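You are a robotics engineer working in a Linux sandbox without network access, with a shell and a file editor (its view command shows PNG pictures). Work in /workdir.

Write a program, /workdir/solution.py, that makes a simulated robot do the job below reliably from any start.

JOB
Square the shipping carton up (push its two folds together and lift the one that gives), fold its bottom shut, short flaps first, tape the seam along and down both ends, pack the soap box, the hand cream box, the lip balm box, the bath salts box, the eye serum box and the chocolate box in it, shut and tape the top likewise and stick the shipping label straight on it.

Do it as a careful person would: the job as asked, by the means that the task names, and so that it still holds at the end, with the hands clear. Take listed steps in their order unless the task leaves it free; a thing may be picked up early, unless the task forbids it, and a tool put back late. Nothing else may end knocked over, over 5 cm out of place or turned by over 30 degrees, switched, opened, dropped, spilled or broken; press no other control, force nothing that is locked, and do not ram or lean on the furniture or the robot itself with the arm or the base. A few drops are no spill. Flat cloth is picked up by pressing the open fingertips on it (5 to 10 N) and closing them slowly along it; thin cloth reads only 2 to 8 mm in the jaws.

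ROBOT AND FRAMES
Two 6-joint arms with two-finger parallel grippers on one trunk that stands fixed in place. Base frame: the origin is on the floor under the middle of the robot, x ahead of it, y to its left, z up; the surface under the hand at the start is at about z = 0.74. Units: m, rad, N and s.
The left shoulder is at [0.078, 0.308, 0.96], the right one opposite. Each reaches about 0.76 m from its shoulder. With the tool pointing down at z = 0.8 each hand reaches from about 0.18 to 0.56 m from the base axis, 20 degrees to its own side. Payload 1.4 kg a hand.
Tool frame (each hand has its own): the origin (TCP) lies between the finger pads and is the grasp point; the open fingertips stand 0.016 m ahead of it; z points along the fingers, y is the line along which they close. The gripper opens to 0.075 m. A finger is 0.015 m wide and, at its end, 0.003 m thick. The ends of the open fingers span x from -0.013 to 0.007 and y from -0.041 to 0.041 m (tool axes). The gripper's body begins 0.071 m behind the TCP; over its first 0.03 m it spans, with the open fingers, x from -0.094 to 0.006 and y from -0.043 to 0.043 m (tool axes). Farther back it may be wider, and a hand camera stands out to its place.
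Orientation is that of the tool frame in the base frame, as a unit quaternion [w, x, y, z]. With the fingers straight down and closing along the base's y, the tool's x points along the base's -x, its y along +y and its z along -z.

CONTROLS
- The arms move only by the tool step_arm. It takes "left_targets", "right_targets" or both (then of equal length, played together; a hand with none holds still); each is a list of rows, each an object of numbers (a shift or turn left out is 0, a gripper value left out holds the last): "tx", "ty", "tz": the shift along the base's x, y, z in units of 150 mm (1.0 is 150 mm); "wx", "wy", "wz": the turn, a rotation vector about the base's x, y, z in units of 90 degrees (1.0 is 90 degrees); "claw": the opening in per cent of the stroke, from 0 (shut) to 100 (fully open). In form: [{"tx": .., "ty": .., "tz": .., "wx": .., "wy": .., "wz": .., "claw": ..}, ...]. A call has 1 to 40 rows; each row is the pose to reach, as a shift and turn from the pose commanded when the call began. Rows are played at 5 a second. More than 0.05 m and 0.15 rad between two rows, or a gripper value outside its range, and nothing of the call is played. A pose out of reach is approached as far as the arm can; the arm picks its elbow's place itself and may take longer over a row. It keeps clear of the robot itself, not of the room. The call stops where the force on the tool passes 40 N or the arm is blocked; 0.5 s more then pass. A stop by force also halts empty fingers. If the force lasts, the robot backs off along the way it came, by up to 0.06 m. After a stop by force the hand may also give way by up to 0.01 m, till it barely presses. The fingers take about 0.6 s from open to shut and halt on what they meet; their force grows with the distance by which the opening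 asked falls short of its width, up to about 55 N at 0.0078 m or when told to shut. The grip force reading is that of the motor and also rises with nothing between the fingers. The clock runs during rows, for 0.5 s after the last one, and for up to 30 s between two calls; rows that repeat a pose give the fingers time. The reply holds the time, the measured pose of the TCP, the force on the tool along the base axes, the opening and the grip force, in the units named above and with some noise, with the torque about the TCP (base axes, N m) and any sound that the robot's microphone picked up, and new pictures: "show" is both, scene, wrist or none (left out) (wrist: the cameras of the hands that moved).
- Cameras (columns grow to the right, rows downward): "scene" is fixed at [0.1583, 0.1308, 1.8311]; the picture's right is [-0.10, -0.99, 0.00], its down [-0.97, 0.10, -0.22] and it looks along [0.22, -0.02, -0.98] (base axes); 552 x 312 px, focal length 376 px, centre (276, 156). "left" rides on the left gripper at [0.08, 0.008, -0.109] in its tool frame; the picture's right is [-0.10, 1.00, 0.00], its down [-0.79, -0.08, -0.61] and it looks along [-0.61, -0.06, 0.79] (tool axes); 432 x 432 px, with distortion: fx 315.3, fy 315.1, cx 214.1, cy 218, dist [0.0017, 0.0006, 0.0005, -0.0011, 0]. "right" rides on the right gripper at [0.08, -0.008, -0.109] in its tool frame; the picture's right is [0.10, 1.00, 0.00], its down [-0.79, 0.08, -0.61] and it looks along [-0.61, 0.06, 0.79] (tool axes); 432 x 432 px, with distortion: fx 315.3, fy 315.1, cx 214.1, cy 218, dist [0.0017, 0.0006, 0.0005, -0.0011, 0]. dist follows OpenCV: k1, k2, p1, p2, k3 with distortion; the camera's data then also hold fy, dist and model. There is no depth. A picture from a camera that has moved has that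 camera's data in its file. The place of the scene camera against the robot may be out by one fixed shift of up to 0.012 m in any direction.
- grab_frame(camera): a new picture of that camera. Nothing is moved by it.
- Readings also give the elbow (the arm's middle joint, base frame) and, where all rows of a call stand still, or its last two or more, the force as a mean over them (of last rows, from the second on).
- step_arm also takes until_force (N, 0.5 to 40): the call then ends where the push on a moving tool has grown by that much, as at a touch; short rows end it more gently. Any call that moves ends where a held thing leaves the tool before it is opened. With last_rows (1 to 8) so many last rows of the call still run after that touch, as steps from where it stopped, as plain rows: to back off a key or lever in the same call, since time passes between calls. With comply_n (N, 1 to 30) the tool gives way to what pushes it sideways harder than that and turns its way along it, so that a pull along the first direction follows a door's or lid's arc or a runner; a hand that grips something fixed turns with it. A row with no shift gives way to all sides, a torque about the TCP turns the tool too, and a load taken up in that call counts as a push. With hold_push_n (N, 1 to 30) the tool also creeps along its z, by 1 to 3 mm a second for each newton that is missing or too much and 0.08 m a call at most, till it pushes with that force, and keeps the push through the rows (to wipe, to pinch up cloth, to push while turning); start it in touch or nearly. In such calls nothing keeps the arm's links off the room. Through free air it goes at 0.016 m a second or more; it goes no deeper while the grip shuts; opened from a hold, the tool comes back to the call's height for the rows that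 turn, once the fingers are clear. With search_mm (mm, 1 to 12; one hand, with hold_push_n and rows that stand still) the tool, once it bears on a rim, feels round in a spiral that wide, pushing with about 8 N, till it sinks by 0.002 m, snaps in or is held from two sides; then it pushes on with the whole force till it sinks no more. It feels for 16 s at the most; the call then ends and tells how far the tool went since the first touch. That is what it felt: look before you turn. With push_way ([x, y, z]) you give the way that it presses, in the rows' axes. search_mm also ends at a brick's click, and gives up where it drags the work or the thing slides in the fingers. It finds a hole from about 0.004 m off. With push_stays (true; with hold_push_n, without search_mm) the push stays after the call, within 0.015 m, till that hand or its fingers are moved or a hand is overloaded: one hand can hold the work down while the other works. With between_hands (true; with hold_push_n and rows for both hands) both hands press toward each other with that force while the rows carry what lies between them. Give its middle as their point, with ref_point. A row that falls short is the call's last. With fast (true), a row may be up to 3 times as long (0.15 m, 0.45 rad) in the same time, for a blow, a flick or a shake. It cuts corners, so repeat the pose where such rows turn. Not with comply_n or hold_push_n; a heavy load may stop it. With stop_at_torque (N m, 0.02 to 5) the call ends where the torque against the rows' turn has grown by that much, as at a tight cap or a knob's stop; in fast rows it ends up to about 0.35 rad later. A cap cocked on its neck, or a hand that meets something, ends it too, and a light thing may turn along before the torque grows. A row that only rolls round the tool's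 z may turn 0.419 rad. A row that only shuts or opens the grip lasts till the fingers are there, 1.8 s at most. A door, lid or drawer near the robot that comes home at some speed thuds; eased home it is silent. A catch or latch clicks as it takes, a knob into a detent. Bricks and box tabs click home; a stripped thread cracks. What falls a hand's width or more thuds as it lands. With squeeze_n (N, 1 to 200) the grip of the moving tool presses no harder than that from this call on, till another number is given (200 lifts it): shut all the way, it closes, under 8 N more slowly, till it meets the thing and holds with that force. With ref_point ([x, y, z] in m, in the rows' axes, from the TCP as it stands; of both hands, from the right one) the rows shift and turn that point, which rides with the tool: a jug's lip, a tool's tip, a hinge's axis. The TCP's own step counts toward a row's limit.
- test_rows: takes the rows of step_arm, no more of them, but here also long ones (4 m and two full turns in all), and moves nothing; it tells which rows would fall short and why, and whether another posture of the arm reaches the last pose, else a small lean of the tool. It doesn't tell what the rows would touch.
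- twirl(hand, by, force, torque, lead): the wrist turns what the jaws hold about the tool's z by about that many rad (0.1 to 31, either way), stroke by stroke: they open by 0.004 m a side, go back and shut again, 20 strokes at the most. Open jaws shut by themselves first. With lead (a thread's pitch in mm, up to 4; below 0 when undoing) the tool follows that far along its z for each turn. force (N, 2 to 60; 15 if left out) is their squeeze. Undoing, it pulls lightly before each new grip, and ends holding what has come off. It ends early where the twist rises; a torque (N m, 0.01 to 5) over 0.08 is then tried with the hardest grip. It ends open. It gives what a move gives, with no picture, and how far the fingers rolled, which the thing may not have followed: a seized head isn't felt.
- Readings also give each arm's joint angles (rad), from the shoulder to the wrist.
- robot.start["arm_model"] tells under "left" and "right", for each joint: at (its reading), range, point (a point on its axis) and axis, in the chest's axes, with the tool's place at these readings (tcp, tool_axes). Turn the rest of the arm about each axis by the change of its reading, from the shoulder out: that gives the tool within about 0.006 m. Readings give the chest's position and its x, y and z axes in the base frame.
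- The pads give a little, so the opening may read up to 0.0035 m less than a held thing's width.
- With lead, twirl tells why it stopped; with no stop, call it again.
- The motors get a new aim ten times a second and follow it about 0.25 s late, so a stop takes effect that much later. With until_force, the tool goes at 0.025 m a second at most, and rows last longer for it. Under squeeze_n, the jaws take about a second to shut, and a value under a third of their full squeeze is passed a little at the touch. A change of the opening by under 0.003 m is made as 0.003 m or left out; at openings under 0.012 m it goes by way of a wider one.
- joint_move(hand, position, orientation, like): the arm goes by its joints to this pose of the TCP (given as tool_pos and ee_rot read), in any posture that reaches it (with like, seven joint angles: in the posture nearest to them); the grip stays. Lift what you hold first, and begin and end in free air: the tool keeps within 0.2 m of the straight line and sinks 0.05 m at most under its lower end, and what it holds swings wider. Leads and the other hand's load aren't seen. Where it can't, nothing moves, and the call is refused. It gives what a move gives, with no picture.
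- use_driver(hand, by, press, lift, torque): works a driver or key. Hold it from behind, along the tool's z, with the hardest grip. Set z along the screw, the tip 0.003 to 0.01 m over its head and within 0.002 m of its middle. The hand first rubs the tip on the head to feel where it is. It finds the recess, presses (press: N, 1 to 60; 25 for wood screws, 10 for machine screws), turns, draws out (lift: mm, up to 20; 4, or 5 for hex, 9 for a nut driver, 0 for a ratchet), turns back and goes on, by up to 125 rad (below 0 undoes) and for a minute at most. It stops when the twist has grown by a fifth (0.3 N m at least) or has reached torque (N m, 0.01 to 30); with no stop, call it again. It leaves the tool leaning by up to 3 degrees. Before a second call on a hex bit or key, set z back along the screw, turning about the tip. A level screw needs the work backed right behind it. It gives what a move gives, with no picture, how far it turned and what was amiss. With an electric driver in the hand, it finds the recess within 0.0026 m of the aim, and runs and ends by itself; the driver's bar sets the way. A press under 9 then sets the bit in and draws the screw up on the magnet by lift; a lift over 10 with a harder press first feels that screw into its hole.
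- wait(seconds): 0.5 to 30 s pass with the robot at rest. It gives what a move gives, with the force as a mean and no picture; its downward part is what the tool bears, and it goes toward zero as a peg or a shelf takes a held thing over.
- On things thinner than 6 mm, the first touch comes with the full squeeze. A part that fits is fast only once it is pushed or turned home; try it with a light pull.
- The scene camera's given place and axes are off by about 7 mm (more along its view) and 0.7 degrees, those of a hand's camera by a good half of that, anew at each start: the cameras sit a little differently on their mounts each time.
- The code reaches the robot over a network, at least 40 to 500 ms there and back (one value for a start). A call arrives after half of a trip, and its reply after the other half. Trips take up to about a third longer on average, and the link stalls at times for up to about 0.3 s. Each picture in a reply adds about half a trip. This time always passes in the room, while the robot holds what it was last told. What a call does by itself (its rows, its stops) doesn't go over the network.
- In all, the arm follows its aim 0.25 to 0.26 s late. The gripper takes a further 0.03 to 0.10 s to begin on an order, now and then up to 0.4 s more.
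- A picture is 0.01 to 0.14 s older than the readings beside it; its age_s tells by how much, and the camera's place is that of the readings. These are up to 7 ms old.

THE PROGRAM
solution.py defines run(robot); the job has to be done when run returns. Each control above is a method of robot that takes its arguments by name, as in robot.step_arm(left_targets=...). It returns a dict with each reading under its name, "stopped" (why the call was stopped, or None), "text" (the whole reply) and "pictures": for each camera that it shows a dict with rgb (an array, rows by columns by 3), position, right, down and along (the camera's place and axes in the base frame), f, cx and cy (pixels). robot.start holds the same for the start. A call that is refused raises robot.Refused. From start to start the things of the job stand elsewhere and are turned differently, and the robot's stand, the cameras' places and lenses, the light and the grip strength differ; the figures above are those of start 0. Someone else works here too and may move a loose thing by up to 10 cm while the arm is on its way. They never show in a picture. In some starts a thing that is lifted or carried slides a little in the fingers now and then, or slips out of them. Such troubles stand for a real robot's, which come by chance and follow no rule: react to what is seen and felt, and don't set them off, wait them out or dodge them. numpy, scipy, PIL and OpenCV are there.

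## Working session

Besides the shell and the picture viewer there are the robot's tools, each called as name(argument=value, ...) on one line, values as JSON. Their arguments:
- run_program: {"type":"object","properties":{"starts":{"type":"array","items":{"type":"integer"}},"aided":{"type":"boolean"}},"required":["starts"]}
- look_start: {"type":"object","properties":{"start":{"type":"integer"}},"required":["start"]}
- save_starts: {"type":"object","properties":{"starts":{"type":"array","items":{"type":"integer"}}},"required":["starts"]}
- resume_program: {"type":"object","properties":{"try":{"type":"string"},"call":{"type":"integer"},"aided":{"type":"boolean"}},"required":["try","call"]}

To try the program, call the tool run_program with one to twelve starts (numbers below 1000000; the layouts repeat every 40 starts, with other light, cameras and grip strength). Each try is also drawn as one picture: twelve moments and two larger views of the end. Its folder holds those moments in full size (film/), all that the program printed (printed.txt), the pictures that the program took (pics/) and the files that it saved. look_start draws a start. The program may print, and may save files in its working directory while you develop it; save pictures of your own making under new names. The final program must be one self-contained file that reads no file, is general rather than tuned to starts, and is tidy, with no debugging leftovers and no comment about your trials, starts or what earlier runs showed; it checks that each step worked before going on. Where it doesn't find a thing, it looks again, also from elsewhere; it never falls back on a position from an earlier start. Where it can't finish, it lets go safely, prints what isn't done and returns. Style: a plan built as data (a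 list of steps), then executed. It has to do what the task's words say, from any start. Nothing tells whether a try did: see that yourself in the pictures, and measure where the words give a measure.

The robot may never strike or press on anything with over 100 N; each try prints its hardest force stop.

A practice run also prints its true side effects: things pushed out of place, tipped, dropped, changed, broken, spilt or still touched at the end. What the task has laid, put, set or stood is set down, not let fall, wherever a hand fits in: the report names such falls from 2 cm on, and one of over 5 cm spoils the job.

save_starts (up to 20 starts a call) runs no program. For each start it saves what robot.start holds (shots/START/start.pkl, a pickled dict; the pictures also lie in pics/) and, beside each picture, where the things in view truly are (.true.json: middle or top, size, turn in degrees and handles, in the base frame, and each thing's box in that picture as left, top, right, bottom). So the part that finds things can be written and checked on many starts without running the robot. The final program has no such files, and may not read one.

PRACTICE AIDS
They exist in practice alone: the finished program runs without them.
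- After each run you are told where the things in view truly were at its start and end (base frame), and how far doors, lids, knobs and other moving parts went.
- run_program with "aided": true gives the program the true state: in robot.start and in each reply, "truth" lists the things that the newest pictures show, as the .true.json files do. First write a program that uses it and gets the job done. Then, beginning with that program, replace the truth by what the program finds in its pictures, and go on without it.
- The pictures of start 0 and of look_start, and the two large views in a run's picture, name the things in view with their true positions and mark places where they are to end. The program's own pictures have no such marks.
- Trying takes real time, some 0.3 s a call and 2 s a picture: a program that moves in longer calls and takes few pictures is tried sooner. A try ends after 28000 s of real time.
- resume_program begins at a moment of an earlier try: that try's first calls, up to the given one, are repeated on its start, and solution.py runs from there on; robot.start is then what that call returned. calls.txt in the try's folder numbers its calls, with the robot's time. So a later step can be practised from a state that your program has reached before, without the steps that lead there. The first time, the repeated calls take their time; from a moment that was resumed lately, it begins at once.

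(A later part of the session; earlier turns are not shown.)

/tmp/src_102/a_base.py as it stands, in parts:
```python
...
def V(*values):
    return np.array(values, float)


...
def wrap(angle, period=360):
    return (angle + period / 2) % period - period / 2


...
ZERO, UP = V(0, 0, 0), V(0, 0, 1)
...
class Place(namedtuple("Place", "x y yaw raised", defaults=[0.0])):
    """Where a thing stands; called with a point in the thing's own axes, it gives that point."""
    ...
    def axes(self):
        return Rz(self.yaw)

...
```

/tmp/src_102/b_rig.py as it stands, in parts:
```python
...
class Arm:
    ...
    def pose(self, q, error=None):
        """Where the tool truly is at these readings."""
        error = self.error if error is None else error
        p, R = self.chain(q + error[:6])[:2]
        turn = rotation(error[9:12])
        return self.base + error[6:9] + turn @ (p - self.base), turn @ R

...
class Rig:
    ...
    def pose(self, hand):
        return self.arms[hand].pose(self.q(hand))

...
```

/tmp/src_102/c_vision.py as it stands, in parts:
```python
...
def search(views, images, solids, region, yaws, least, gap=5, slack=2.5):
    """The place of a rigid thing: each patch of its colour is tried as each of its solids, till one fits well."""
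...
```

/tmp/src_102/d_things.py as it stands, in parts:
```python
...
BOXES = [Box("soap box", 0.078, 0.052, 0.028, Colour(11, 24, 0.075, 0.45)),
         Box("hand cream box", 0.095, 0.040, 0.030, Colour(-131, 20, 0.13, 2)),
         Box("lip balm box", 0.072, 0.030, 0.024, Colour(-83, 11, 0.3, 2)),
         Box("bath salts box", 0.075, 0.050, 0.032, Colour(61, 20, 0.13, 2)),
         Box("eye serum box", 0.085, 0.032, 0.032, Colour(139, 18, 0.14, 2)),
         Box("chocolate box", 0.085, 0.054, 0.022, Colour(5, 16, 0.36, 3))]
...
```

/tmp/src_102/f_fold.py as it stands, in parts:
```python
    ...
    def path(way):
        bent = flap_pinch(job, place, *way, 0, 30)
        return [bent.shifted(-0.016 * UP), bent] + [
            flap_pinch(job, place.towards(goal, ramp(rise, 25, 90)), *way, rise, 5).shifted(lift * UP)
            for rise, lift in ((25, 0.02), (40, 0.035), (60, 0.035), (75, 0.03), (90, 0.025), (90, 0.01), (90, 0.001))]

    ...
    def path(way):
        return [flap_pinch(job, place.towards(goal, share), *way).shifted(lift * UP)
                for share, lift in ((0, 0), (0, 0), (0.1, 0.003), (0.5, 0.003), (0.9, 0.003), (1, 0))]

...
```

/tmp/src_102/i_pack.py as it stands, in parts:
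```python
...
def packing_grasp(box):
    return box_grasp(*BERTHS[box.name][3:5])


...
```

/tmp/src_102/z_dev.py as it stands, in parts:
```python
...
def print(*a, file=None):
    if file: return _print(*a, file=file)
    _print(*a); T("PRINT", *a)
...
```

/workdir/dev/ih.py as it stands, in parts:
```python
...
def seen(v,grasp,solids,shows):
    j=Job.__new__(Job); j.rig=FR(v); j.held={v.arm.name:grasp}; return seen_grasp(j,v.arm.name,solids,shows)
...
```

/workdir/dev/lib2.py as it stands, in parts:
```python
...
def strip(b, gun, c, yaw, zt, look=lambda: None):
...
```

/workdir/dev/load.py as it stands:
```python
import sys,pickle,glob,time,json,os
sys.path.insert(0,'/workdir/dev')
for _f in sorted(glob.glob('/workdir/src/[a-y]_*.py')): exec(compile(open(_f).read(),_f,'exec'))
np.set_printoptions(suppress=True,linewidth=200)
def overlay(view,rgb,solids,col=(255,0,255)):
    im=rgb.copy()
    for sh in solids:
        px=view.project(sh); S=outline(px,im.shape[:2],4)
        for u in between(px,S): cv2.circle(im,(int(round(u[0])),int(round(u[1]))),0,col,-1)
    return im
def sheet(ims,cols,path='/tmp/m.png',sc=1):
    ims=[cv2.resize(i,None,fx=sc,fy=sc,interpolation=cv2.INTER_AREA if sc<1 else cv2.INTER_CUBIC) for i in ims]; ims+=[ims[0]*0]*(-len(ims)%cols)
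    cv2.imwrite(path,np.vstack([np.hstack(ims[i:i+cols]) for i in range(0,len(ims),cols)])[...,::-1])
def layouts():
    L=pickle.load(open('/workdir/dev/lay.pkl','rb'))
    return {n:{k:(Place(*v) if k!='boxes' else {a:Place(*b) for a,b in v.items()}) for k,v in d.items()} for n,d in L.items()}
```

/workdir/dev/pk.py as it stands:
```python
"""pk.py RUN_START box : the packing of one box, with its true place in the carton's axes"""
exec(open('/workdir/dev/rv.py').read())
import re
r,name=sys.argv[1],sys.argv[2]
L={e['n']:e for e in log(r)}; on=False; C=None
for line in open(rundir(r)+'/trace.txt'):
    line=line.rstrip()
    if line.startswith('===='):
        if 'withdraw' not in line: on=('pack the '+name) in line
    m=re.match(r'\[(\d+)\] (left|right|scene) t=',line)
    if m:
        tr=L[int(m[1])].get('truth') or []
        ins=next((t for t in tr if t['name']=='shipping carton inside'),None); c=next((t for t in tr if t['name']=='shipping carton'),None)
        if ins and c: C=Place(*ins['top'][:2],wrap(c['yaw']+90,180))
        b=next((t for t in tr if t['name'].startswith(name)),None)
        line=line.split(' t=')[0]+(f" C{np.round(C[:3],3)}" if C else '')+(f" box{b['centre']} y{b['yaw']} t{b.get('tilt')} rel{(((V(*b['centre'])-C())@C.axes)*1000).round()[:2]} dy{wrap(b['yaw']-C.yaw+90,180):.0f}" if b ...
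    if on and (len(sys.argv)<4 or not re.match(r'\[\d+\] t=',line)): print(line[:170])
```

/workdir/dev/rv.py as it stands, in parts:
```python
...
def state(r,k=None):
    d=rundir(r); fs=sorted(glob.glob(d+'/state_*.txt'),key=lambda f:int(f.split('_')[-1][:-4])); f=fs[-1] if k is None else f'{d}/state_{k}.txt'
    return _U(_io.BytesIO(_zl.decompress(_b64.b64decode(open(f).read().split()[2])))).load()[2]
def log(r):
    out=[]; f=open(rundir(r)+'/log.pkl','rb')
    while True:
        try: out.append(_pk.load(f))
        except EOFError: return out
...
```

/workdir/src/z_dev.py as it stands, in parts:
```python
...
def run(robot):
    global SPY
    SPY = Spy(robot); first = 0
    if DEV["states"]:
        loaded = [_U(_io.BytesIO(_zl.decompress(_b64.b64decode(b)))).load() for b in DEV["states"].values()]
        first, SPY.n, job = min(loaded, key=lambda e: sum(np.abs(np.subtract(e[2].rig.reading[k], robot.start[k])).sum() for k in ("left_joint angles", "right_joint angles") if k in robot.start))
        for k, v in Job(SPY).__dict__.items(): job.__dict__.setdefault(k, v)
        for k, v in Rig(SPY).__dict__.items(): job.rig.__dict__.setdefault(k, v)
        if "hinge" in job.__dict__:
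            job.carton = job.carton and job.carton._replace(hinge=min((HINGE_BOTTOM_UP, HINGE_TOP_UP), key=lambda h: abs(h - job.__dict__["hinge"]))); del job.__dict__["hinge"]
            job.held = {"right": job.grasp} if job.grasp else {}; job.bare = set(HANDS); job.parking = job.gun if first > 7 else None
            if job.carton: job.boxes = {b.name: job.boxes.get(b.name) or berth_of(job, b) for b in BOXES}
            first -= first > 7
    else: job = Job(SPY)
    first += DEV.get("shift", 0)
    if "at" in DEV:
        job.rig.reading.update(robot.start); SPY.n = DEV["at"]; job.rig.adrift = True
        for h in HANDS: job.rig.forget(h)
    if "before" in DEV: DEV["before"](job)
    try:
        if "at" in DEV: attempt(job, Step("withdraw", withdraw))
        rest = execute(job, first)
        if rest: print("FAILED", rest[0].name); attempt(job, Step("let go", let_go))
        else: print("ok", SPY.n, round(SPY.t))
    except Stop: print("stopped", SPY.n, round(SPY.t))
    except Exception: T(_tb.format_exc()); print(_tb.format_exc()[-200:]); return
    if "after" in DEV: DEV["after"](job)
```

View /tmp/m.png

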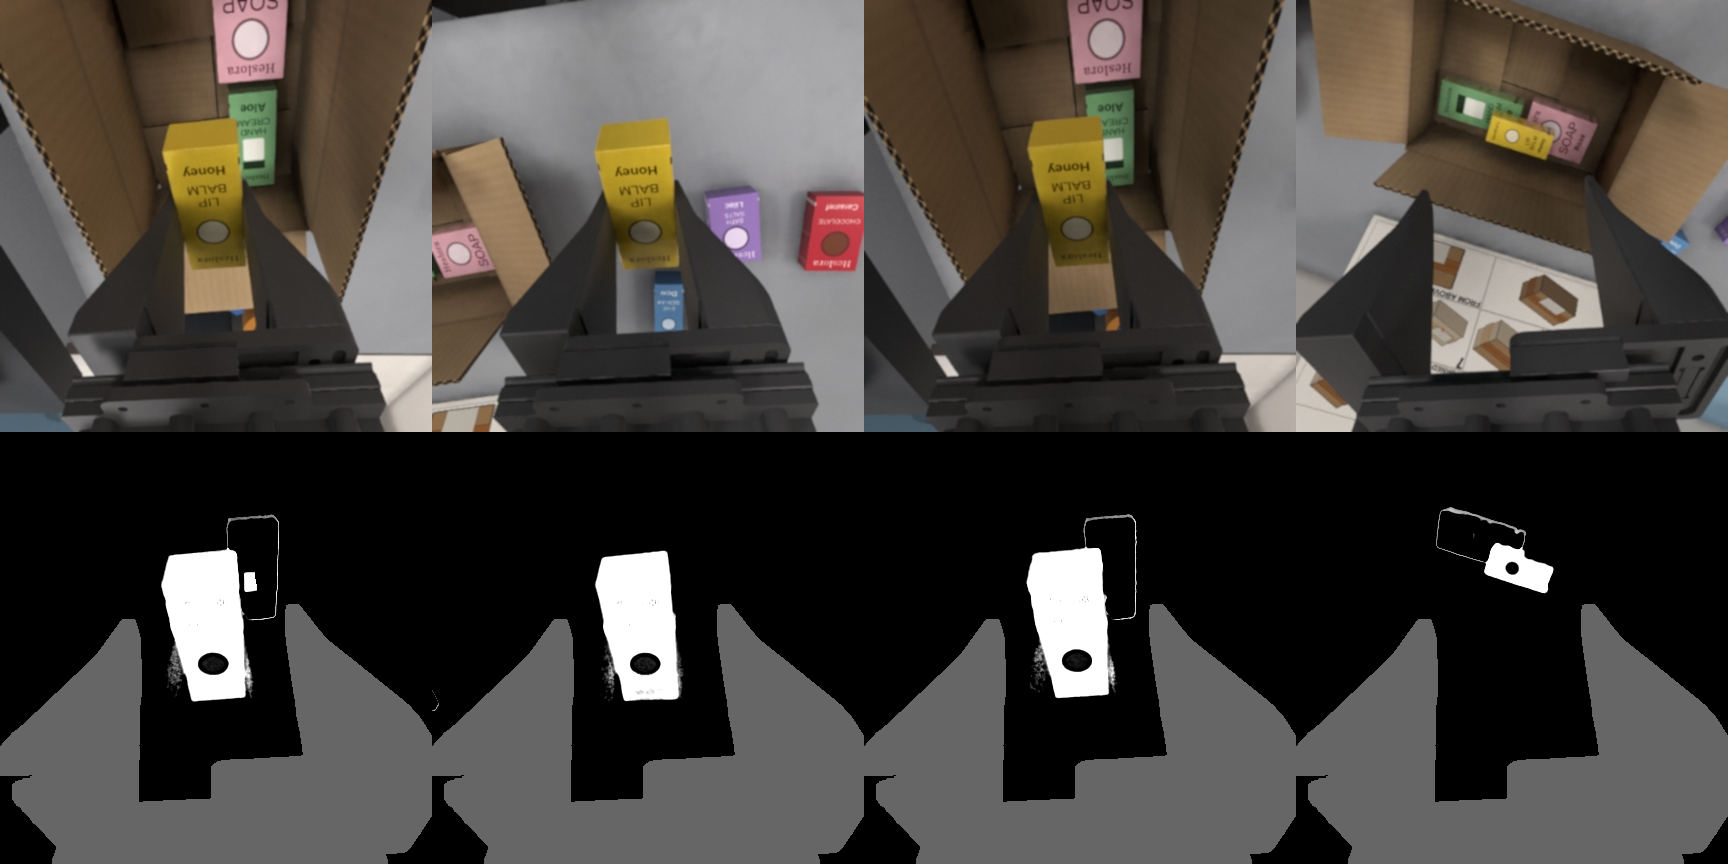

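```bash
cd /workdir && cat > dev/slips.py <<'E'
"""true pose of each held box in the tool's axes, against the fit"""
exec(open('/workdir/dev/rv.py').read())
import re
out=[]
for d in sorted(glob.glob('/workdir/runs/09[3-9]_*')+glob.glob('/workdir/runs/1*')):
    if not os.path.exists(d+'/trace.txt'): continue
    lines=open(d+'/trace.txt').read().split('\n')
    if not any('GRASP left' in l for l in lines): continue
    r=d.split('/')[-1].replace('start','')
    try: job=state(r); L=log(r)
    except Exception as e: print(r,e); continue
    rd={}; R_={}
    for e in L: rd.update(e); R_[e['n']]=dict(rd)
    for i,l in enumerate(lines):
        if 'GRASP left' in l:
            n=int(re.match(r'\[(\d+)\]',lines[i-2])[1]); e=R_[n]; arm=job.rig.arms['left']; p,R=arm.pose(np.delete(e['left_joint angles'],2))
            c=[t for t in e.get('truth') or [] if t['name'].endswith(' box') and 'centre' in t]
            if not c: continue
            t=min(c,key=lambda t:np.linalg.norm(V(*t['centre'])-p)); box=next(b for b in BOXES if b.name==t['name'])
            loc=(V(*t['centre'])-p)@R; g=packing_grasp(box); nom=(V(0,0,box.height/2)-g.at)@g.axes
            hand_tilt=math.degrees(math.asin((R@g.axes.T)[2,0]))
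            out.append((r,n,box.name,loc,t.get('tilt'),hand_tilt))
            print(r,n,box.name[:4],'true-nom',((loc-nom)*1000).round(),'tilt',t.get('tilt'),f'hand {hand_tilt:.0f} |',lines[i-1].strip())
pickle.dump(out,open('/tmp/slips.pkl','wb'))
E
python3 dev/slips.py | sed 's/  */ /g; s/\. / /g' | awk '{print}' > /tmp/slips.txt; wc -l /tmp/slips.txt; grep -v "tilt \(89\|90\|91\|88\|92\) hand -\?[012] " /tmp/slips.txt | cut -c1-130 | head -50
```

```text
150 /tmp/slips.txt
097_53 288 eye true-nom [-32 -2 4.] tilt 91 hand 17 | fit [-0.001 0.004 -1.283] share 0.83 n 89
097_53 319 choc true-nom [ 7 -2 4.] tilt 91 hand 20 | fit [-0.001 0.002 -0.389] share 0.96 n 114
097_99 295 hand true-nom [27 1 -3.] tilt 90 hand -11 | fit [ 0.002 -0.003 -2.197] share 0.81 n 122
098_41 263 soap true-nom [0 2 6.] tilt 90 hand -15 | fit [ 0.001 -0.004 3.381] share 0.64 n 94
098_41 298 hand true-nom [41 -0 6.] tilt 89 hand -31 | fit [-0.003 0.007 15.825] share 0.76 n 121
098_52 275 hand true-nom [ 3 -1 -6.] tilt 90 hand 3 | fit [0.006 0.003 0.031] share 0.82 n 103
098_55 45 soap true-nom [-7 1 2.] tilt 90 hand -9 | fit [-0.001 -0 6.082] share 0.61 n 92
098_57 76 eye true-nom [-32 -1 5.] tilt 90 hand 18 | fit [-0.001 0.002 -1.776] share 0.84 n 86
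098_63 66 eye true-nom [-31 0 3.] tilt 91 hand 20 | fit [ 0.001 -0.003 2.98 ] share 0.64 n 67
102_43 368 eye true-nom [-32 -1 11.] tilt 92 hand 20 | fit [ 0.001 -0.007 -1.272] share 0.90 n 92
102_43 398 choc true-nom [ 2 -1 4.] tilt 90 hand 23 | fit [ 0.007 -0 0.221] share 0.96 n 108
102_49 238 soap true-nom [-6 0 -4.] tilt 87 hand 0 | fit [0.004 0.001 6.068] share 0.61 n 94
102_49 308 eye true-nom [-31 -0 7.] tilt 91 hand 23 | fit [ 0.003 -0.009 4.2 ] share 0.64 n 63
102_49 340 choc true-nom [ 6 -0 2.] tilt 91 hand 32 | fit [ 0.004 -0.005 -25.206] share 0.58 n 51
102_51 225 hand true-nom [32 -0 -0.] tilt 90 hand -17 | fit [ 0.002 -0.004 24.568] share 0.38 n 61
102_54 207 soap true-nom [-10 1 2.] tilt 89 hand -8 | fit [-0.001 -0.002 33.412] share 0.41 n 59
102_54 239 hand true-nom [32 -2 8.] tilt 92 hand -8 | fit [ 0.003 -0.002 -1.946] share 0.85 n 121
102_54 281 lip true-nom [-7 1 -1.] tilt 113 hand -23 | fit [-0 -0.002 -0.602] share 0.68 n 69
102_56 36 soap true-nom [-8 -1 4.] tilt 90 hand -12 | fit [ 0 0.011 16.666] share 0.51 n 86
102_56 63 eye true-nom [-26 0 0.] tilt 90 hand 9 | fit [ 0.001 -0.004 2.521] share 0.88 n 106
102_56 258 hand true-nom [33 0 -1.] tilt 90 hand -17 | fit [ 0.003 -0.002 1.879] share 0.66 n 109
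102_60 234 soap true-nom [-4 1 2.] tilt 87 hand 3 | fit [ 0.003 -0.006 2.396] share 0.66 n 101
102_60 251 hand true-nom [32 -1 -2.] tilt 90 hand -14 | fit [ 0.003 -0.005 5.162] share 0.52 n 81
102_60 319 eye true-nom [ 2 1 -7.] tilt 86 hand 3 | fit [-0.002 0.002 3.338] share 0.89 n 133
102_64 35 soap true-nom [-6 -2 0.] tilt 90 hand -9 | fit [ 0.005 -0.001 -2.715] share 0.79 n 119
102_64 292 hand true-nom [34 -1 -3.] tilt 90 hand -17 | fit [-0.006 0.001 37.626] share 0.44 n 71
102_64 374 eye true-nom [-23 -0 -3.] tilt 90 hand 9 | fit [-0.001 0.001 0.807] share 0.83 n 99
102_67 57 eye true-nom [-29 -2 1.] tilt 90 hand 14 | fit [-0.004 0.004 0.391] share 0.85 n 94
102_76 208 soap true-nom [-4 4 3.] tilt 90 hand -12 | fit [-0.002 0.003 29.729] share 0.46 n 70
102_76 240 hand true-nom [40 4 -2.] tilt 89 hand -20 | fit [ 0 0.001 15.617] share 0.53 n 89
102_76 282 lip true-nom [-4 4 -1.] tilt 97 hand -7 | fit [ 0 0.008 -7.064] share 0.82 n 90
102_76 305 lip true-nom [-4 4 2.] tilt 97 hand -7 | fit [ 0.001 0.006 -7.574] share 0.74 n 81
102_76 414 eye true-nom [-16 4 1.] tilt 93 hand -3 | fit [ 0.004 0.002 -13.829] share 0.92 n 120
102_77 230 soap true-nom [-6 -3 1.] tilt 89 hand -11 | fit [-0.001 0.002 29.137] share 0.47 n 70
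102_77 261 hand true-nom [33 -1 -5.] tilt 90 hand -17 | fit [-0.004 0.001 33.608] share 0.37 n 58
102_77 359 choc true-nom [14 -1 -1.] tilt 90 hand 6 | fit [ 0.001 -0.004 1.877] share 0.91 n 122
102_80 299 eye true-nom [-24 0 -3.] tilt 91 hand 6 | fit [ 0.004 -0.002 0.527] share 0.94 n 108
102_80 330 choc true-nom [ 3 2 -1.] tilt 91 hand 20 | fit [0.007 0 0.915] share 0.92 n 94
102_82 349 soap true-nom [-6 -2 2.] tilt 89 hand -8 | fit [ 0 0.002 11.432] share 0.49 n 81
102_82 380 hand true-nom [31 -1 -3.] tilt 90 hand -13 | fit [ 0.004 -0.001 -6.1 ] share 0.49 n 79
```

```bash
cd /workdir && python3 dev/pk.py 102_64 "eye serum" | grep -v "   fit" | cut -c1-125 | head -52; echo; python3 dev/pk.py 102_76 "eye serum" | grep -v "   fit" | cut -c1-125 | head -60 | grep -v "^\[[0-9]*\] t=.*| r"
```

```text
==== 19 pack the eye serum box
[352] t=899 | l [0.514 0.399 0.914] e[-4 -1  0] r0 F[-2 -1  0] op75
[353] left C[0.402 0.086 7.   ] box[0.545, 0.405, 0.756] y-80.0 t90 rel[181. 299.] dy3
[354] t=900 | l [0.51  0.4   0.914] e[ 2  2 -1] r9 F[ 1 -0 -0] op75 GIVE8
[355] left C[0.402 0.086 7.   ] box[0.545, 0.405, 0.756] y-80.0 t90 rel[181. 299.] dy3
[356] t=902 | l [0.529 0.403 0.915] e[1 1 1] r4 F[4 1 1] op75 GIVE4
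[357] left C[0.402 0.086 7.   ] box[0.545, 0.405, 0.756] y-80.0 t90 rel[181. 299.] dy3
[358] t=905 | l [0.546 0.405 0.769] e[ 0 -0  4] r0 F[-0  0  0] op52 GIVE2
[359] t=906 | l [0.547 0.406 0.766] e[ 2 -0  4] r0 F[-1 -0  0] op52
[360] t=907 | l [0.543 0.406 0.762] e[-0  0  1] r0 F[-4  0  1] op52
[361] t=909 | l [0.545 0.406 0.762] e[1 0 1] r0 F[-0 -1  0] op31
[362] t=910 | l [0.535 0.403 0.773] e[-11  -3 -22] r3 F[-2  0 -1] op31
[363] NOTE ['stopped in row 11 (left hand): the arm was blocked; the commanded pose is now the measured one']
[363] t=914 | l [0.387 0.386 0.886] e[-0 -0 -4] r2 F[-3 -2 -2] op31 GIVE6 stopped in row 11 (left hand): the arm was blocked;
PRINT pack the eye serum box: the move was stopped: stopped in row 11 (left hand): the arm was blocked; the commanded pose is
==== None withdraw
[365] t=918 | l [0.388 0.386 0.945] e[ 3  0 -3] r1 F[-2 -1 -1] op31 | r [ 0.231 -0.043  1.05 ] e[-0  1 -3] r1 F[-0 -0 -0] op7
[366] t=923 | r [ 0.185 -0.238  1.055] e[ 2  0 -2] r1 F[0 1 0] op75
[369] t=930 | r [ 0.252 -0.035  1.025] e[1 0 2] r1 F[-1  1  2] op75
[370] right C[0.402 0.086 7.   ] box[0.394, 0.385, 0.942] y-90.0 t90 rel[ 28. 298.] dy-7
[371] t=932 | r [ 0.329 -0.052  1.004] e[0 1 0] r1 F[-3 -2 -2] op75
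[372] right C[0.402 0.086 7.   ] box[0.394, 0.385, 0.942] y-90.0 t90 rel[ 28. 298.] dy-7
==== 19 pack the eye serum box
[373] t=934 | l [0.386 0.385 0.946] e[-1 -2 -2] r0 F[-1 -0 -1] op31
[374] left C[0.402 0.086 7.   ] box[0.394, 0.385, 0.942] y-90.0 t90 rel[ 28. 298.] dy-7
    GRASP left [0.7 0.7 0.8]
[375] t=938 | l [0.39  0.387 0.779] e[1 0 3] r0 F[-0  1  0] op31
[376] t=939 | l [0.388 0.387 0.776] e[1 1 2] r0 F[ 2  2 -1] op31
[377] t=941 | l [0.386 0.386 0.76 ] e[-1 -1  2] r0 F[-0  0  2] op31
[378] t=942 | l [0.387 0.386 0.759] e[ 0 -0  2] r0 F[ 1 -0  1] op48
[379] t=944 | l [0.377 0.385 0.814] e[-1 -1 -4] r0 F[ 2 -1 -1] op48
[380] t=946 | l [0.415 0.387 0.915] e[-1  1 -0] r0 F[-5 -1 -1] op75
[381] left C[0.402 0.086 7.   ] box[0.393, 0.385, 0.756] y-90.0 t90 rel[ 28. 298.] dy-7
[382] t=949 | l [0.413 0.386 0.768] e[1 0 3] r0 F[ 1 -0  1] op52
[383] t=950 | l [0.411 0.388 0.764] e[1 2 2] r0 F[2 1 0] op52
[384] t=951 | l [0.411 0.386 0.764] e[0 2 2] r0 F[ 0  1 -0] op52
[385] t=953 | l [0.411 0.386 0.764] e[0 2 1] r0 F[ 1  0 -0] op31
[386] t=954 | l [0.409 0.386 0.79 ] e[-2 -0 -5] r0 F[ 0  0 -2] op31
[387] t=958 | l [0.394 0.282 0.933] e[ 2  1 -2] r0 F[ 3 -1  0] op31
[388] t=960 | l [0.409 0.091 0.93 ] e[-0  2 -0] r0 F[-4  2 -2] op31
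[389] left C[0.402 0.086 7.   ] box[0.406, 0.108, 0.921] y-173.0 t90 rel[ 7. 21.] dy-90
    GRASP left [0.8 4.3 5.8]
[390] t=963 | l [0.379 0.141 0.793] e[ 3 -1  1] r0 F[-2  1 -1] op31
[391] t=965 | l [0.382 0.137 0.766] e[ 6 -5  7] r1 F[ 0 -0  1] op31
[392] NOTE ['the left forearm leant on something, up to 6 N']
[392] t=966 | l [0.392 0.133 0.759] e[16 -9 16] r4 F[-1  1  2] op31
[393] NOTE ['the left forearm leant on something, up to 7 N']
[393] t=968 | l [0.394 0.132 0.758] e[ 18 -10  15] r4 F[ 0 -0  2] op39
[394] NOTE ['the left forearm leant on something, up to 7 N']
[394] t=970 | l [0.409 0.088 0.929] e[-0  0 -5] r3 F[-1  1 -0] op39 GIVE4
[395] t=976 | l [0.382 0.112 1.018] e[ 1 -2 -1] r1 F[ 0  0 -1] op75
[396] left C[0.407 0.089 4.   ] box[0.378, 0.133, 0.763] y-175.0 t90 rel[-26.  46.] dy-89

==== 19 pack the eye serum box
[397] t=952 | l [0.503 0.381 0.923] e[-1 -2  8] r7 F[-2 -1 -0] op75 GIVE7
[398] left C[0.401 0.087 8.   ] box[0.502, 0.381, 0.756] y-103.0 t90 rel[141. 277.] dy-21
[399] t=955 | l [0.507 0.38  0.764] e[-2  0 -1] r1 F[-3 -1  1] op52 GIVE5
[400] t=956 | l [0.509 0.381 0.766] e[-2  0  0] r0 F[-6 -1  0] op52
[401] t=959 | l [0.512 0.381 0.767] e[1 1 1] r0 F[0 0 0] op31
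[402] t=960 | l [0.508 0.381 0.79 ] e[-1  0 -5] r0 F[ 1  1 -1] op31
[403] t=963 | l [0.379 0.268 0.932] e[ 5  1 -3] r1 F[-2  1 -2] op31 GIVE12
[404] t=966 | l [0.397 0.094 0.93 ] e[1 1 0] r0 F[-4  2 -2] op31
[405] left C[0.401 0.087 8.   ] box[0.399, 0.098, 0.921] y-170.0 t90 rel[-0. 11.] dy-88
    GRASP left [ 2.1  5.  14.2]
PRINT pack the eye serum box: the eye serum box sits askew in the fingers
==== None withdraw
[410] right C[0.401 0.087 8.   ] box[0.399, 0.098, 0.935] y-170.0 t90 rel[-0. 11.] dy-88
[412] right C[0.401 0.087 8.   ] box[0.399, 0.098, 0.935] y-170.0 t90 rel[-0. 11.] dy-88
==== 19 pack the eye serum box
[413] t=986 | l [0.404 0.374 0.947] e[ 1 -1 -1] r11 F[-5 -1 -4] op31 GIVE11
[414] left C[0.401 0.087 8.   ] box[0.404, 0.378, 0.938] y-91.0 t93 rel[ 43. 288.] dy-9
    GRASP left [ 3.6  2.5 13.8]
[415] t=990 | l [0.401 0.375 0.781] e[ 2 -0  3] r0 F[ 3 -0 -1] op31 GIVE9
[416] t=991 | l [0.398 0.376 0.778] e[0 0 1] r0 F[ 0 -1  0] op31
[417] t=992 | l [0.398 0.376 0.777] e[-2  0 -0] r0 F[-0 -1  0] op31
[418] t=993 | l [0.4   0.376 0.764] e[1 1 2] r0 F[ 0 -1  1] op31
[419] t=994 | l [0.399 0.376 0.763] e[-0  1  2] r0 F[-1  0  0] op48
[420] t=996 | l [0.398 0.376 0.817] e[-2  1 -5] r1 F[-1 -0 -2] op48
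[421] t=997 | l [0.415 0.378 0.911] e[-1  3 -4] r1 F[-4 -0 -0] op75
[422] left C[0.401 0.087 8.   ] box[0.394, 0.377, 0.756] y-90.0 t90 rel[ 33. 288.] dy-8
[423] t=1001 | l [0.413 0.378 0.768] e[1 2 3] r1 F[0 0 0] op52
[424] t=1002 | l [0.412 0.376 0.765] e[1 3 3] r0 F[0 0 1] op52
[425] t=1004 | l [0.411 0.375 0.763] e[1 2 2] r0 F[1 1 2] op31
[426] t=1005 | l [0.41  0.376 0.792] e[-2  0 -3] r0 F[ 3  2 -3] op31
[427] t=1009 | l [0.381 0.275 0.932] e[ 1  0 -3] r1 F[ 3 -1  1] op31
[428] t=1011 | l [0.402 0.086 0.929] e[-2  2 -1] r0 F[-4  3 -3] op31
[429] left C[0.401 0.087 8.   ] box[0.403, 0.103, 0.919] y-171.0 t88 rel[ 4. 16.] dy-89
    GRASP left [6.5 0.6 0.6]
[430] t=1014 | l [0.37  0.135 0.795] e[ 0 -1  3] r1 F[ 3 -2 -0] op31
[431] t=1016 | l [0.371 0.136 0.763] e[2 0 4] r1 F[ 2 -1  0] op31
[432] t=1016 | l [0.372 0.134 0.76 ] e[ 5 -2  5] r1 F[ 2 -1  1] op31
[433] t=1017 | l [0.375 0.134 0.758] e[10 -4  4] r2 F[ 2 -3 -0] op31
[434] NOTE ['the left forearm leant on something, up to 6 N']
[434] t=1019 | l [0.38  0.13  0.751] e[16 -8 13] r4 F[-3  0  0] op31
[435] NOTE ['the left forearm leant on something, up to 5 N']
[435] t=1020 | l [0.38  0.13  0.751] e[16 -8 13] r4 F[-1  0  1] op39
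[436] NOTE ['the left forearm leant on something, up to 5 N']
[436] t=1024 | l [0.403 0.092 0.925] e[ 0  1 -6] r1 F[ 0  0 -0] op39
[437] t=1029 | l [0.378 0.108 1.017] e[ 2  0 -2] r1 F[ 4 -2  2] op75
[438] left C[0.401 0.087 8.   ] box[0.361, 0.136, 0.763] y-171.0 t90 rel[-33.  54.] dy-89
PRINT pack the eye serum box: that did not work
==== None withdraw
[443] left C[0.401 0.087 8.   ] box[0.361, 0.136, 0.763] y-171.0 t90 rel[-33.  54.] dy-89
[444] right C[0.401 0.087 8.   ] box[0.361, 0.136, 0.763] y-171.0 t90 rel[-33.  54.] dy-89
==== 19 pack the eye serum box
[445] t=1046 | l [0.374 0.105 1.019] e[-2  1  1] r0 F[-4  2 -3] op75
```

```bash
cd /workdir && cat src/h_turn.py | tail -32; grep -c "leant" runs/102_*/trace.txt | tr '\n' ' '; echo; cat > /tmp/a.py <<'E'
exec(open('/workdir/dev/rv.py').read())
import re
for d in sorted(glob.glob('/workdir/runs/098_*')+glob.glob('/workdir/runs/102_*')):
    r=d.split('/')[-1].replace('start',''); lines=open(d+'/trace.txt').read().split('\n'); L={e['n']:e for e in log(r)}
    on=False; slip=None; res=[]; skew=0
    for i,l in enumerate(lines):
        if l.startswith('===='): on='pack the lip' in l; slip=None
        if on and 'GRASP' in l: slip=(lines[i-1].split('[')[1].split(']')[0].split(), 'None' not in l)
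        m=re.match(r'\[(\d+)\] left t=',l)
        if on and m and slip:
            tr={t['name']:t for t in L[int(m[1])]['truth']}; b=tr.get('lip balm box'); c=tr.get('shipping carton'); ins=tr.get('shipping carton inside')
            if b and c and ins and b['centre'][2]<0.8 and math.dist(b['centre'][:2],ins['top'][:2])<0.1:
                C=Place(*ins['top'][:2],wrap(c['yaw']+90,180)); rel=(V(*b['centre'])-C())@C.axes
                bw=tr.get('shipping carton back top flap') or tr.get('shipping carton back wall')
                mid=((V(*bw['centre'])+V(*c['centre']))/2-C())@C.axes if bw else ZERO*np.nan
                fits=[x for x in lines[i+1:i+4] if 'fit' in x]
                cf=[float(x) for x in fits[0].split('[')[1].split(']')[0].split()]; bf=[float(x) for x in fits[1].split('[')[1].split(']')[0].split()] if len(fits)>1 and 'None' not in fits[1] else [np.nan]*3
                S=Place(*cf[:3]); seen=(V(*bf[:2],0)-S())@S.axes
                print(r,m[1],'true along %.0f (mid %.0f)'%(1000*(rel[1]-mid[1]),1000*mid[1]),'seen %.0f'%(1000*seen[1]),'slip',slip); slip=None
E
python3 /tmp/a.py 2>&1 | tr -d "'"
```

```text
def is_top_up(job):
    look_at_carton(job)
    return job.hinge == HINGE_TOP_UP


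def spread_short_flaps(job):
    """Bend the short top flaps outwards, so that a hand fits into the carton."""
    keep_at_spot(job)
    expect_flaps(job, (-66, -66, 0, 0))
    rig, place = job.rig, job.carton.place

    def pressed(angle, force, out=0, up=0, **extra):
        def pose(hand, side):
            rise, face = V(0, side * sind(angle), cosd(angle)), V(0, -side * cosd(angle), sind(angle))
            point = place(*(V(0, side * HALF_LENGTH, job.hinge + up) + 0.052 * rise + (0.004 + out) * face))
            return aim(point, slant(hand, place.yaw, 15, np.interp(angle, (60, 115), (14, 22))), -force * place.axes @ face)
        return both(pose, **extra)

    rig.swing(**shut(pressed(0, 0, 0.025, 0.06)))
    rig.move(pressed(0, 0, 0.02, step=0.02), pressed(0, 0),
             *(pressed(angle, force) for angle, force in ((10, 4), (30, 5), (60, 6), (90, 6), (115, 6))))
    rig.wait(8)
    rig.move(pressed(115, 0), pressed(90, 0), pressed(60, 0), pressed(40, 0, 0.005), pressed(30, 0, 0.01, 0.04), step=0.015)


def short_flaps_spread(job):
    look_at_carton(job)
    return max(job.carton.flaps[:2]) < -45


runs/102_start43/trace.txt:0 runs/102_start49/trace.txt:0 runs/102_start51/trace.txt:0 runs/102_start54/trace.txt:0 runs/102_start56/trace.txt:0 runs/102_start60/trace.txt:0 runs/102_start64/trace.txt:13 runs/102_start67/trace.txt:9 runs/102_start76/trace.txt:8 runs/102_start77/trace.txt:0 runs/102_start80/trace.txt:0 runs/102_start82/trace.txt:0 
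102_43 341 true along -2 (mid 3) seen -3 slip ([-0.002, -0.003, -0.372], True)
102_49 281 true along -8 (mid -4) seen -5 slip ([0., -0.008, 20.708], False)
102_51 267 true along -2 (mid -1) seen 3 slip ([0.001, 0.001, 0.096], True)
102_51 293 true along 3 (mid -1) seen 4 slip ([0.003, -0.004, 5.64], True)
102_51 318 true along 1 (mid -1) seen 1 slip ([0.003, -0.007, 2.567], True)
102_51 342 true along 3 (mid -1) seen 1 slip ([0.002, -0.006, 5.853], True)
102_54 304 true along 5 (mid 4) seen 3 slip ([0.005, 0.001, -4.681], True)
102_56 299 true along 3 (mid 0) seen 7 slip ([0.002, 0.003, -1.081], True)
102_56 323 true along -3 (mid 0) seen 1 slip ([0., -0.005, 5.043], True)
102_60 292 true along -5 (mid 0) seen -1 slip ([0.003, -0.008, 15.035], False)
102_64 332 true along 3 (mid 3) seen -0 slip ([0.002, -0.004, 2.047], True)
102_76 329 true along 10 (mid -0) seen 10 slip ([0.005, -0.001, -1.579], True)
102_76 354 true along 7 (mid -0) seen 6 slip ([0.004, -0.006, 0.593], True)
102_76 379 true along 0 (mid -0) seen 1 slip ([0.005, -0.003, 1.495], True)
102_77 302 true along -6 (mid -2) seen -3 slip ([0.004, -0.008, 14.379], False)
102_80 273 true along 2 (mid -0) seen 1 slip ([0.006, -0.006, 9.677], True)
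102_82 421 true along -3 (mid 0) seen -0 slip ([0.001, 0.001, 0.054], True)
```

```bash
cd /workdir && grep "tilt \(89\|90\|91\|88\|92\) hand -\?[012] " /tmp/slips.txt | python3 -c "
import sys,re,numpy as np
A=[]
for l in sys.stdin:
    v=[float(x) for x in re.search(r'true-nom \[([^]]*)\]',l)[1].split()]; A.append(v)
    if max(map(abs,v))>5: print(l.strip()[:120])
A=np.array(A); print(len(A),A.mean(0).round(1),A.std(0).round(1))
"; grep -h "GRASP right" runs/102_*/trace.txt | awk '{print}' | sed 's/  */ /g' | python3 -c "
import sys,re
n=0
for l in sys.stdin:
    n+=1; m=re.search(r'right \[([^]]*)\]',l)
    if not m or max(float(x) for x in m[1].split())>7: print(l.strip())
print(n)"; python3 dev/pk.py 102_56 "bath salts" | grep -v "   fit" | cut -c1-125 | head -24
```

```text
102_43 315 hand true-nom [ -3 3 -10.] tilt 91 hand -0 | fit [0.003 0.004 0.571] share 0.81 n 100
102_49 291 bath true-nom [-5 -0 -6.] tilt 90 hand -0 | fit [0.006 0.002 0.585] share 0.79 n 95
102_51 371 eye true-nom [-15 2 -1.] tilt 88 hand 1 | fit [ 0 -0.002 2.224] share 0.87 n 118
102_60 50 eye true-nom [-11 -2 -0.] tilt 92 hand -1 | fit [ 0.003 0.003 -1.367] share 0.80 n 107
102_76 345 lip true-nom [0 3 6.] tilt 89 hand -0 | fit [ 0.004 -0.006 0.593] share 0.87 n 91
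102_76 405 eye true-nom [-12 3 0.] tilt 90 hand 0 | fit [-0.002 -0.005 14.246] share 0.64 n 85
102_77 343 eye true-nom [-4 2 -6.] tilt 90 hand 0 | fit [0.006 0.001 0.264] share 0.89 n 124
102_80 230 soap true-nom [-1 6 -0.] tilt 90 hand 0 | fit [ 0.002 -0.005 8.531] share 0.63 n 89
102_80 264 lip true-nom [-1 6 -5.] tilt 90 hand 0 | fit [ 0.006 -0.006 9.677] share 0.67 n 66
102_80 313 eye true-nom [-2 6 -3.] tilt 90 hand 0 | fit [ 0.002 -0.003 11.514] share 0.60 n 79
102_80 345 choc true-nom [-6 2 -1.] tilt 90 hand -0 | fit [ 0.003 -0.006 1.635] share 1.00 n 123
102_82 447 eye true-nom [-18 -2 -3.] tilt 90 hand 2 | fit [ 0 0.002 -1.511] share 0.76 n 102
110 [-1.4  1.2 -1.7] [3.1 2.  2.3]
GRASP right [0.4 7.5 0.9] true [ 59. -17. 8.] seen [ 59. -18. 1.]
GRASP right [ 5.5 4.3 10.3] true [ 62. -17. 20.] seen [ 63. -18. 14.]
GRASP right [ 5.1 3.3 11.2] true [ 65. -16. 20.] seen [ 62. -18. 22.]
GRASP right [ 2.8 10.4 0.1] true [ 56. -17. 7.] seen [ 57. -18. -3.]
GRASP right [ 4.9 11.1 0.3] true [ 56. -17. 6.] seen [ 55. -18. -3.]
GRASP right [ 3.7 11.6 0.3] true [ 56. -17. 6.] seen [ 56. -18. -4.]
GRASP right [ 4.3 10.5 0.1] true [ 56. -18. 7.] seen [ 55. -18. -3.]
GRASP right [ 5.6 10.3 0.4] true [ 56. -17. 7.] seen [ 54. -18. -2.]
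GRASP right [ 5.1 10.2 0.4] true [ 56. -17. 6.] seen [ 54. -18. -2.]
GRASP right [ 2.5 12.3 0.1] true [ 57. -17. 6.] seen [ 57. -18. -5.]
GRASP right [ 3.7 10. 0.2] true [ 57. -17. 8.] seen [ 56. -18. -2.]
GRASP right [ 3.6 10.6 0.5] true [ 58. -18. 8.] seen [ 56. -18. -3.]
GRASP right [ 4.4 10.2 0.3] true [ 57. -16. 8.] seen [ 55. -18. -2.]
GRASP right [4.6 9.6 0.5] true [ 57. -17. 8.] seen [ 55. -18. -2.]
GRASP right [ 4.1 10.1 0.7] true [ 57. -17. 8.] seen [ 55. -18. -2.]
128
==== 18 pack the bath salts box
[324] t=799 | l [0.386 0.404 0.913] e[-1  2 -1] r0 F[3 0 0] op75
[325] left C[0.404 0.061 9.   ] box[0.424, 0.41, 0.756] y-76.0 t90 rel[ 74. 342.] dy5
[326] t=802 | l [0.408 0.407 0.771] e[2 1 6] r0 F[0 0 1] op70
[327] t=803 | l [0.404 0.408 0.764] e[-0  2  4] r0 F[-2 -0  2] op70
[328] t=804 | l [0.404 0.406 0.763] e[-2  1  2] r0 F[ 1  1 -1] op70
[329] t=806 | l [0.405 0.406 0.763] e[-1  2  2] r0 F[0 1 1] op50
[330] t=808 | l [0.402 0.406 0.79 ] e[-4 -0 -5] r1 F[-1 -1 -2] op50
[331] NOTE ['stopped in row 5 (left hand): the held thing left the tool; the commanded pose is now the measured one']
[331] t=811 | l [0.406 0.407 0.891] e[ 47 138 -44] r71 F[2 0 0] op11 stopped in row 5 (left hand): the held thing left the to
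PRINT pack the bath salts box: the move was stopped: stopped in row 5 (left hand): the held thing left the tool; the commande
==== None withdraw
[333] t=814 | l [0.4   0.407 0.944] e[-1  1 -4] r1 F[-1 -1 -2] op12 | r [ 0.224 -0.075  1.055] e[ 0  1 -2] r1 F[ 1 -0 -1] op7
[334] t=819 | l [0.179 0.226 1.066] e[ 0 -1  2] r0 F[-0  0  0] op74 | r [ 0.179 -0.227  1.063] e[-0  1 -2] r1 F[-1 -1 -2] op7
[337] t=825 | l [0.256 0.172 1.034] e[-1  0  0] r0 F[ 0 -1  1] op74 | r [ 0.252 -0.07   1.027] e[ 1 -2  1] r1 F[ 0 -2 -1] op7
[338] left C[0.404 0.061 9.   ] box[0.402, 0.407, 0.756] y-77.0 t90 rel[ 52. 342.] dy4
[339] right C[0.404 0.061 9.   ] box[0.402, 0.407, 0.756] y-77.0 t90 rel[ 52. 342.] dy4
==== 18 pack the bath salts box
[340] t=831 | l [0.387 0.403 0.915] e[-3  0  1] r0 F[-2  0 -1] op74
[341] left C[0.404 0.061 9.   ] box[0.402, 0.407, 0.756] y-77.0 t90 rel[ 52. 342.] dy4
[342] t=832 | l [0.369 0.398 0.913] e[ 2 -1 -1] r0 F[ 2 -0  0] op74
[343] left C[0.404 0.061 9.   ] box[0.402, 0.407, 0.756] y-77.0 t90 rel[ 52. 342.] dy4
[344] t=836 | l [0.384 0.403 0.767] e[ 2 -0  2] r0 F[-1  0  0] op70
[345] t=836 | l [0.382 0.404 0.765] e[3 0 2] r0 F[-0  0  0] op70
```

```bash
cd /workdir && cat src/b_rig.py | sed -n 95,304p
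```

```text
        turn = rotation(self.error[9:12]).T
        R = turn @ R
        x, z = R[:, 0], R[:, 2]
        hand = turn @ (p - self.base - self.error[6:9]) - TOOL_AHEAD * z - TOOL_ASIDE * x
        heading = math.atan2(hand[1], hand[0])
        out = V(math.cos(heading), math.sin(heading), 0)
        bend = math.asin(np.clip(z @ V(-out[1], out[0], 0), -1, 1))
        pitch = (math.atan2(z @ out, z[2]) + 1.14) % (2 * math.pi) - 1.14
        x0 = math.cos(pitch) * out - math.sin(pitch) * UP
        roll = math.atan2(x @ np.cross(z, x0), x @ x0)
        r, h = hand @ out - SHOULDER_OUT - WRIST * math.sin(pitch), hand[2] - WRIST * math.cos(pitch)
        elbow = math.acos(np.clip((r * r + h * h - UPPER_ARM ** 2 - FOREARM ** 2) / (2 * UPPER_ARM * FOREARM), -1, 1))
        q1 = math.atan2(r, h) - math.atan2(FOREARM * math.sin(elbow), UPPER_ARM + FOREARM * math.cos(elbow))
        q2 = elbow - ELBOW_ZERO
        return V(-self.side * heading, q1, q2, pitch - q1 - q2, math.pi / 2 + self.side * bend,
                 -self.side * roll) - self.error[:6]

    def margin(self, target):
        """How far the joints are from their limits at this aim."""
        q = self.joints(target.position, target.R)
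        return min((q - LOWEST).min(), (HIGHEST - q).min())

    def solve(self, target):
        """Readings to stand at and to command.  Where a joint or the room runs out, the tool's lean gives way."""
        target = clear_of_shelf(target)
        q = self.joints(target.position, target.R)
        spring = self.jacobian(np.clip(q, LOWEST, HIGHEST)).T @ target.wrench / STIFFNESS
        low, high = np.maximum(LOWEST, LOWEST - spring), np.minimum(HIGHEST, HIGHEST - spring)
        if ((q < low) | (q > high)).any():
            weights = V(1, 1, 1, 0.025, 0.025, 0.025)

            def misses(at):
                p, R = self.pose(at)
                return weights * np.r_[p + R @ target.ref - target.point, rotation_vector(R @ target.R.T)]

            q = least_squares(misses, np.clip(q, low + 0.001, high - 0.001), bounds=(low, high), ftol=1e-5, max_nfev=30,
                              jac=lambda at: weights[:, None] * self.jacobian(at, target.ref)).x
        return q, q + spring

    def gaze(self, eye, target, roll=0):
        """An aim with the camera near eye, the target in its clear view, and the wrist so rolled."""
        def misses(q):
            p, R = self.pose(q)
            camera = p + R @ self.camera
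            return np.r_[camera - eye, unit(target - camera) - R @ self.sight, 0.05 * (q[5] - math.radians(roll))]

        first = V(-self.side * math.atan2(*(target - self.base)[1::-1]), 0, 1.6, 1.2, 1.57, math.radians(roll))
        q = least_squares(misses, np.clip(first, LOWEST + 0.01, HIGHEST - 0.01), bounds=(LOWEST, HIGHEST), ftol=1e-4).x
        return aim(*self.pose(q), ref=ZERO, claw=STROKE)


class Rig:
    """The robot, moved in true coordinates."""

    def __init__(self, robot):
        self.robot, self.reading = robot, dict(robot.start)
        self.arms = {hand: Arm(hand) for hand in HANDS}
        self.aims, self.commanded = {}, {}
        self.heard, self.adrift = "", False
        for hand in HANDS:
            self.forget(hand)

    def take(self, reply):
        self.reading.update(reply)
        self.heard += " ".join(line for line in reply["text"].split("\n") if "heard" in line)
        return reply

    def read_pose(self, hand):
        w, x, y, z = self.reading[hand + "_ee_rot"]
        return V(*self.reading[hand + "_tool_pos"]), Rotation.from_quat([x, y, z, w]).as_matrix()

    def q(self, hand):
        return np.delete(self.reading[hand + "_joint angles"], 2)

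    def pose(self, hand):
        return self.arms[hand].pose(self.q(hand))

    def point(self, hand, ref=TIP):
        p, R = self.pose(hand)
        return p + R @ ref

    def opening(self, hand):
        return self.reading[hand + "_opening"]

    def forget(self, hand):
        """Take the hand to be commanded to where it is, as it is after a stop."""
        self.commanded[hand] = self.read_pose(hand)
        self.aims[hand] = aim(*self.pose(hand), ref=ZERO)

    def resume(self):
        """After a stop the commands are known only roughly: give them anew, once the hands are in free air."""
        for hand in HANDS:
            p, R = self.commanded[hand]
            x, y, z, w = Rotation.from_matrix(R).as_quat().tolist()
            self.take(self.robot.joint_move(hand=hand, position=p.tolist(), orientation=[w, x, y, z],
                                            like=list(self.reading[hand + "_joint angles"])))
        self.adrift = False

    def play(self, paths, **options):
        """Play one aim a row for each hand.  Returns why the robot stopped, if it did."""
        poses = {hand: [self.commanded[hand] + (self.aims[hand],)] for hand in paths}
        for targets in zip(*paths.values()):
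            new = {hand: self.arms[hand].chain(self.arms[hand].solve(target)[1])[:2] + (target,)
                   for hand, target in zip(paths, targets)}
            legs = {hand: (poses[hand][-1], new[hand][0] - poses[hand][-1][0],
                           rotation_vector(new[hand][1] @ poses[hand][-1][1].T)) for hand in paths}
            count = max(max(1, math.ceil(np.linalg.norm(shift) / 0.048), math.ceil(np.linalg.norm(turn) / 0.145))
                        for _, shift, turn in legs.values())
            for hand, ((p, R, _), shift, turn) in legs.items():
                poses[hand] += [(p + shift * k / count, rotation(turn * k / count) @ R, new[hand][2])
                                for k in range(1, count + 1)]
        for first, last in calls([sum(np.linalg.norm(pose[2].wrench) for pose in row) for row in zip(*poses.values())]):
            rows = {hand + "_targets": [self.row(hand, *pose) for pose in poses[hand][first:last + 1]] for hand in paths}
            reply = self.take(self.robot.step_arm(**rows, **options))
            if reply["stopped"] or "out of reach" in reply["text"]:
                self.adrift = True
                for hand in HANDS:
                    self.forget(hand)
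                return reply["stopped"] or "out of reach"
            for hand in paths:
                p, R, target = poses[hand][last]
                self.commanded[hand], self.aims[hand] = (p, R), target._replace(claw=None)
        return None

    def row(self, hand, p, R, target):
        p0, R0 = self.commanded[hand]
        values = np.r_[(p - p0) / 0.15, rotation_vector(R @ R0.T) / (math.pi / 2)]
        row = dict(zip(("tx", "ty", "tz", "wx", "wy", "wz"), map(float, values)))
        if target.claw is not None:
            row["claw"] = float(np.clip(100 * target.claw / STROKE, 0, 100))
        return row

    def move(self, *stages, step=0.012, may_stop=False, **options):
        """Take the hands in straight lines through stages: dicts of an aim for each hand.

        A stage may set its own "step" (metres a row) and "hold" (rows to stay there).
        """
        hands = [hand for hand in HANDS if any(hand in stage for stage in stages)]
        now, paths = dict(self.aims), {hand: [] for hand in hands}
        for stage in stages:
            goal = {hand: stage.get(hand, now[hand]) for hand in hands}
            count = max(rows_between(now[hand], goal[hand], stage.get("step", step)) for hand in hands)
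            for hand in hands:
                paths[hand] += [now[hand].towards(goal[hand], k / count) for k in range(1, count + 1)]
                paths[hand] += [goal[hand]] * stage.get("hold", 0)
            now.update(goal)
        stopped = self.play(paths, **options)
        if stopped and not may_stop:
            raise Trouble(f"the move was stopped: {stopped}")
        return stopped

    def go(self, hand, *targets, **options):
        return self.move(*({hand: target} for target in targets), **options)

    def swing(self, **goals):
        """Take the hands through free air by turning their joints evenly."""
        ends = {hand: [self.arms[hand].solve(target)[0] for target in (self.aims[hand], goal)]
                for hand, goal in goals.items()}
        count = max(1 + int(np.abs(last - first).max() / 0.09) for first, last in ends.values())
        paths = {}
        for hand, goal in goals.items():
            paths[hand] = []
            for share in np.arange(1, count) / count:
                p, R = self.arms[hand].pose(mix(*ends[hand], share))
                paths[hand].append(self.aims[hand].towards(goal, share)._replace(position=p, R=R))
            paths[hand].append(goal)
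        stopped = self.play(paths)
        if stopped:
            raise Trouble(f"the move was stopped: {stopped}")
        if self.adrift:
            self.resume()

    def grip(self, hand, opening, **options):
        self.move({hand: self.aims[hand]._replace(claw=opening), "hold": 2}, **options)

    def settle(self, **targets):
        """Correct the commands by what the hands trail, so that they stand at these aims, unless something holds them off."""
        for _ in range(2):
            misses = {hand: target.point - self.point(hand, target.ref) for hand, target in targets.items()}
            if 0.0015 < max(map(np.linalg.norm, misses.values())) < 0.01:
                self.move({hand: self.aims[hand].shifted(miss) for hand, miss in misses.items()})

    def wait(self, seconds):
        self.take(self.robot.wait(seconds=seconds))

    def home(self, hand):
        return aim(*self.arms[hand].pose(HOME), ref=ZERO, claw=STROKE)

    def view(self, hand):
        picture = self.take(self.robot.grab_frame(camera=hand))["pictures"][hand]
        return View(picture, self.arms[hand], self.q(hand), self.read_pose(hand))


def calls(loads):
    """First and last row of each call.  A call that ends under a heavy load counts as blocked, so cut at light ones."""
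    first = 1
    while first < len(loads):
        last = len(loads) - 1
        if last - first >= 40:
            last = min(range(first + 39, first + 9, -1), key=lambda row: max(loads[row], 8))
        yield first, last
        first = last + 1


def rows_between(a, b, step):
    way = np.linalg.norm(b.point - a.position - a.R @ b.ref)
    turn = np.linalg.norm(rotation_vector(b.R @ a.R.T))
    return max(1, math.ceil(way / step), math.ceil(turn / 0.12), math.ceil(np.linalg.norm((b.wrench - a.wrench)[:3]) / 4))
```

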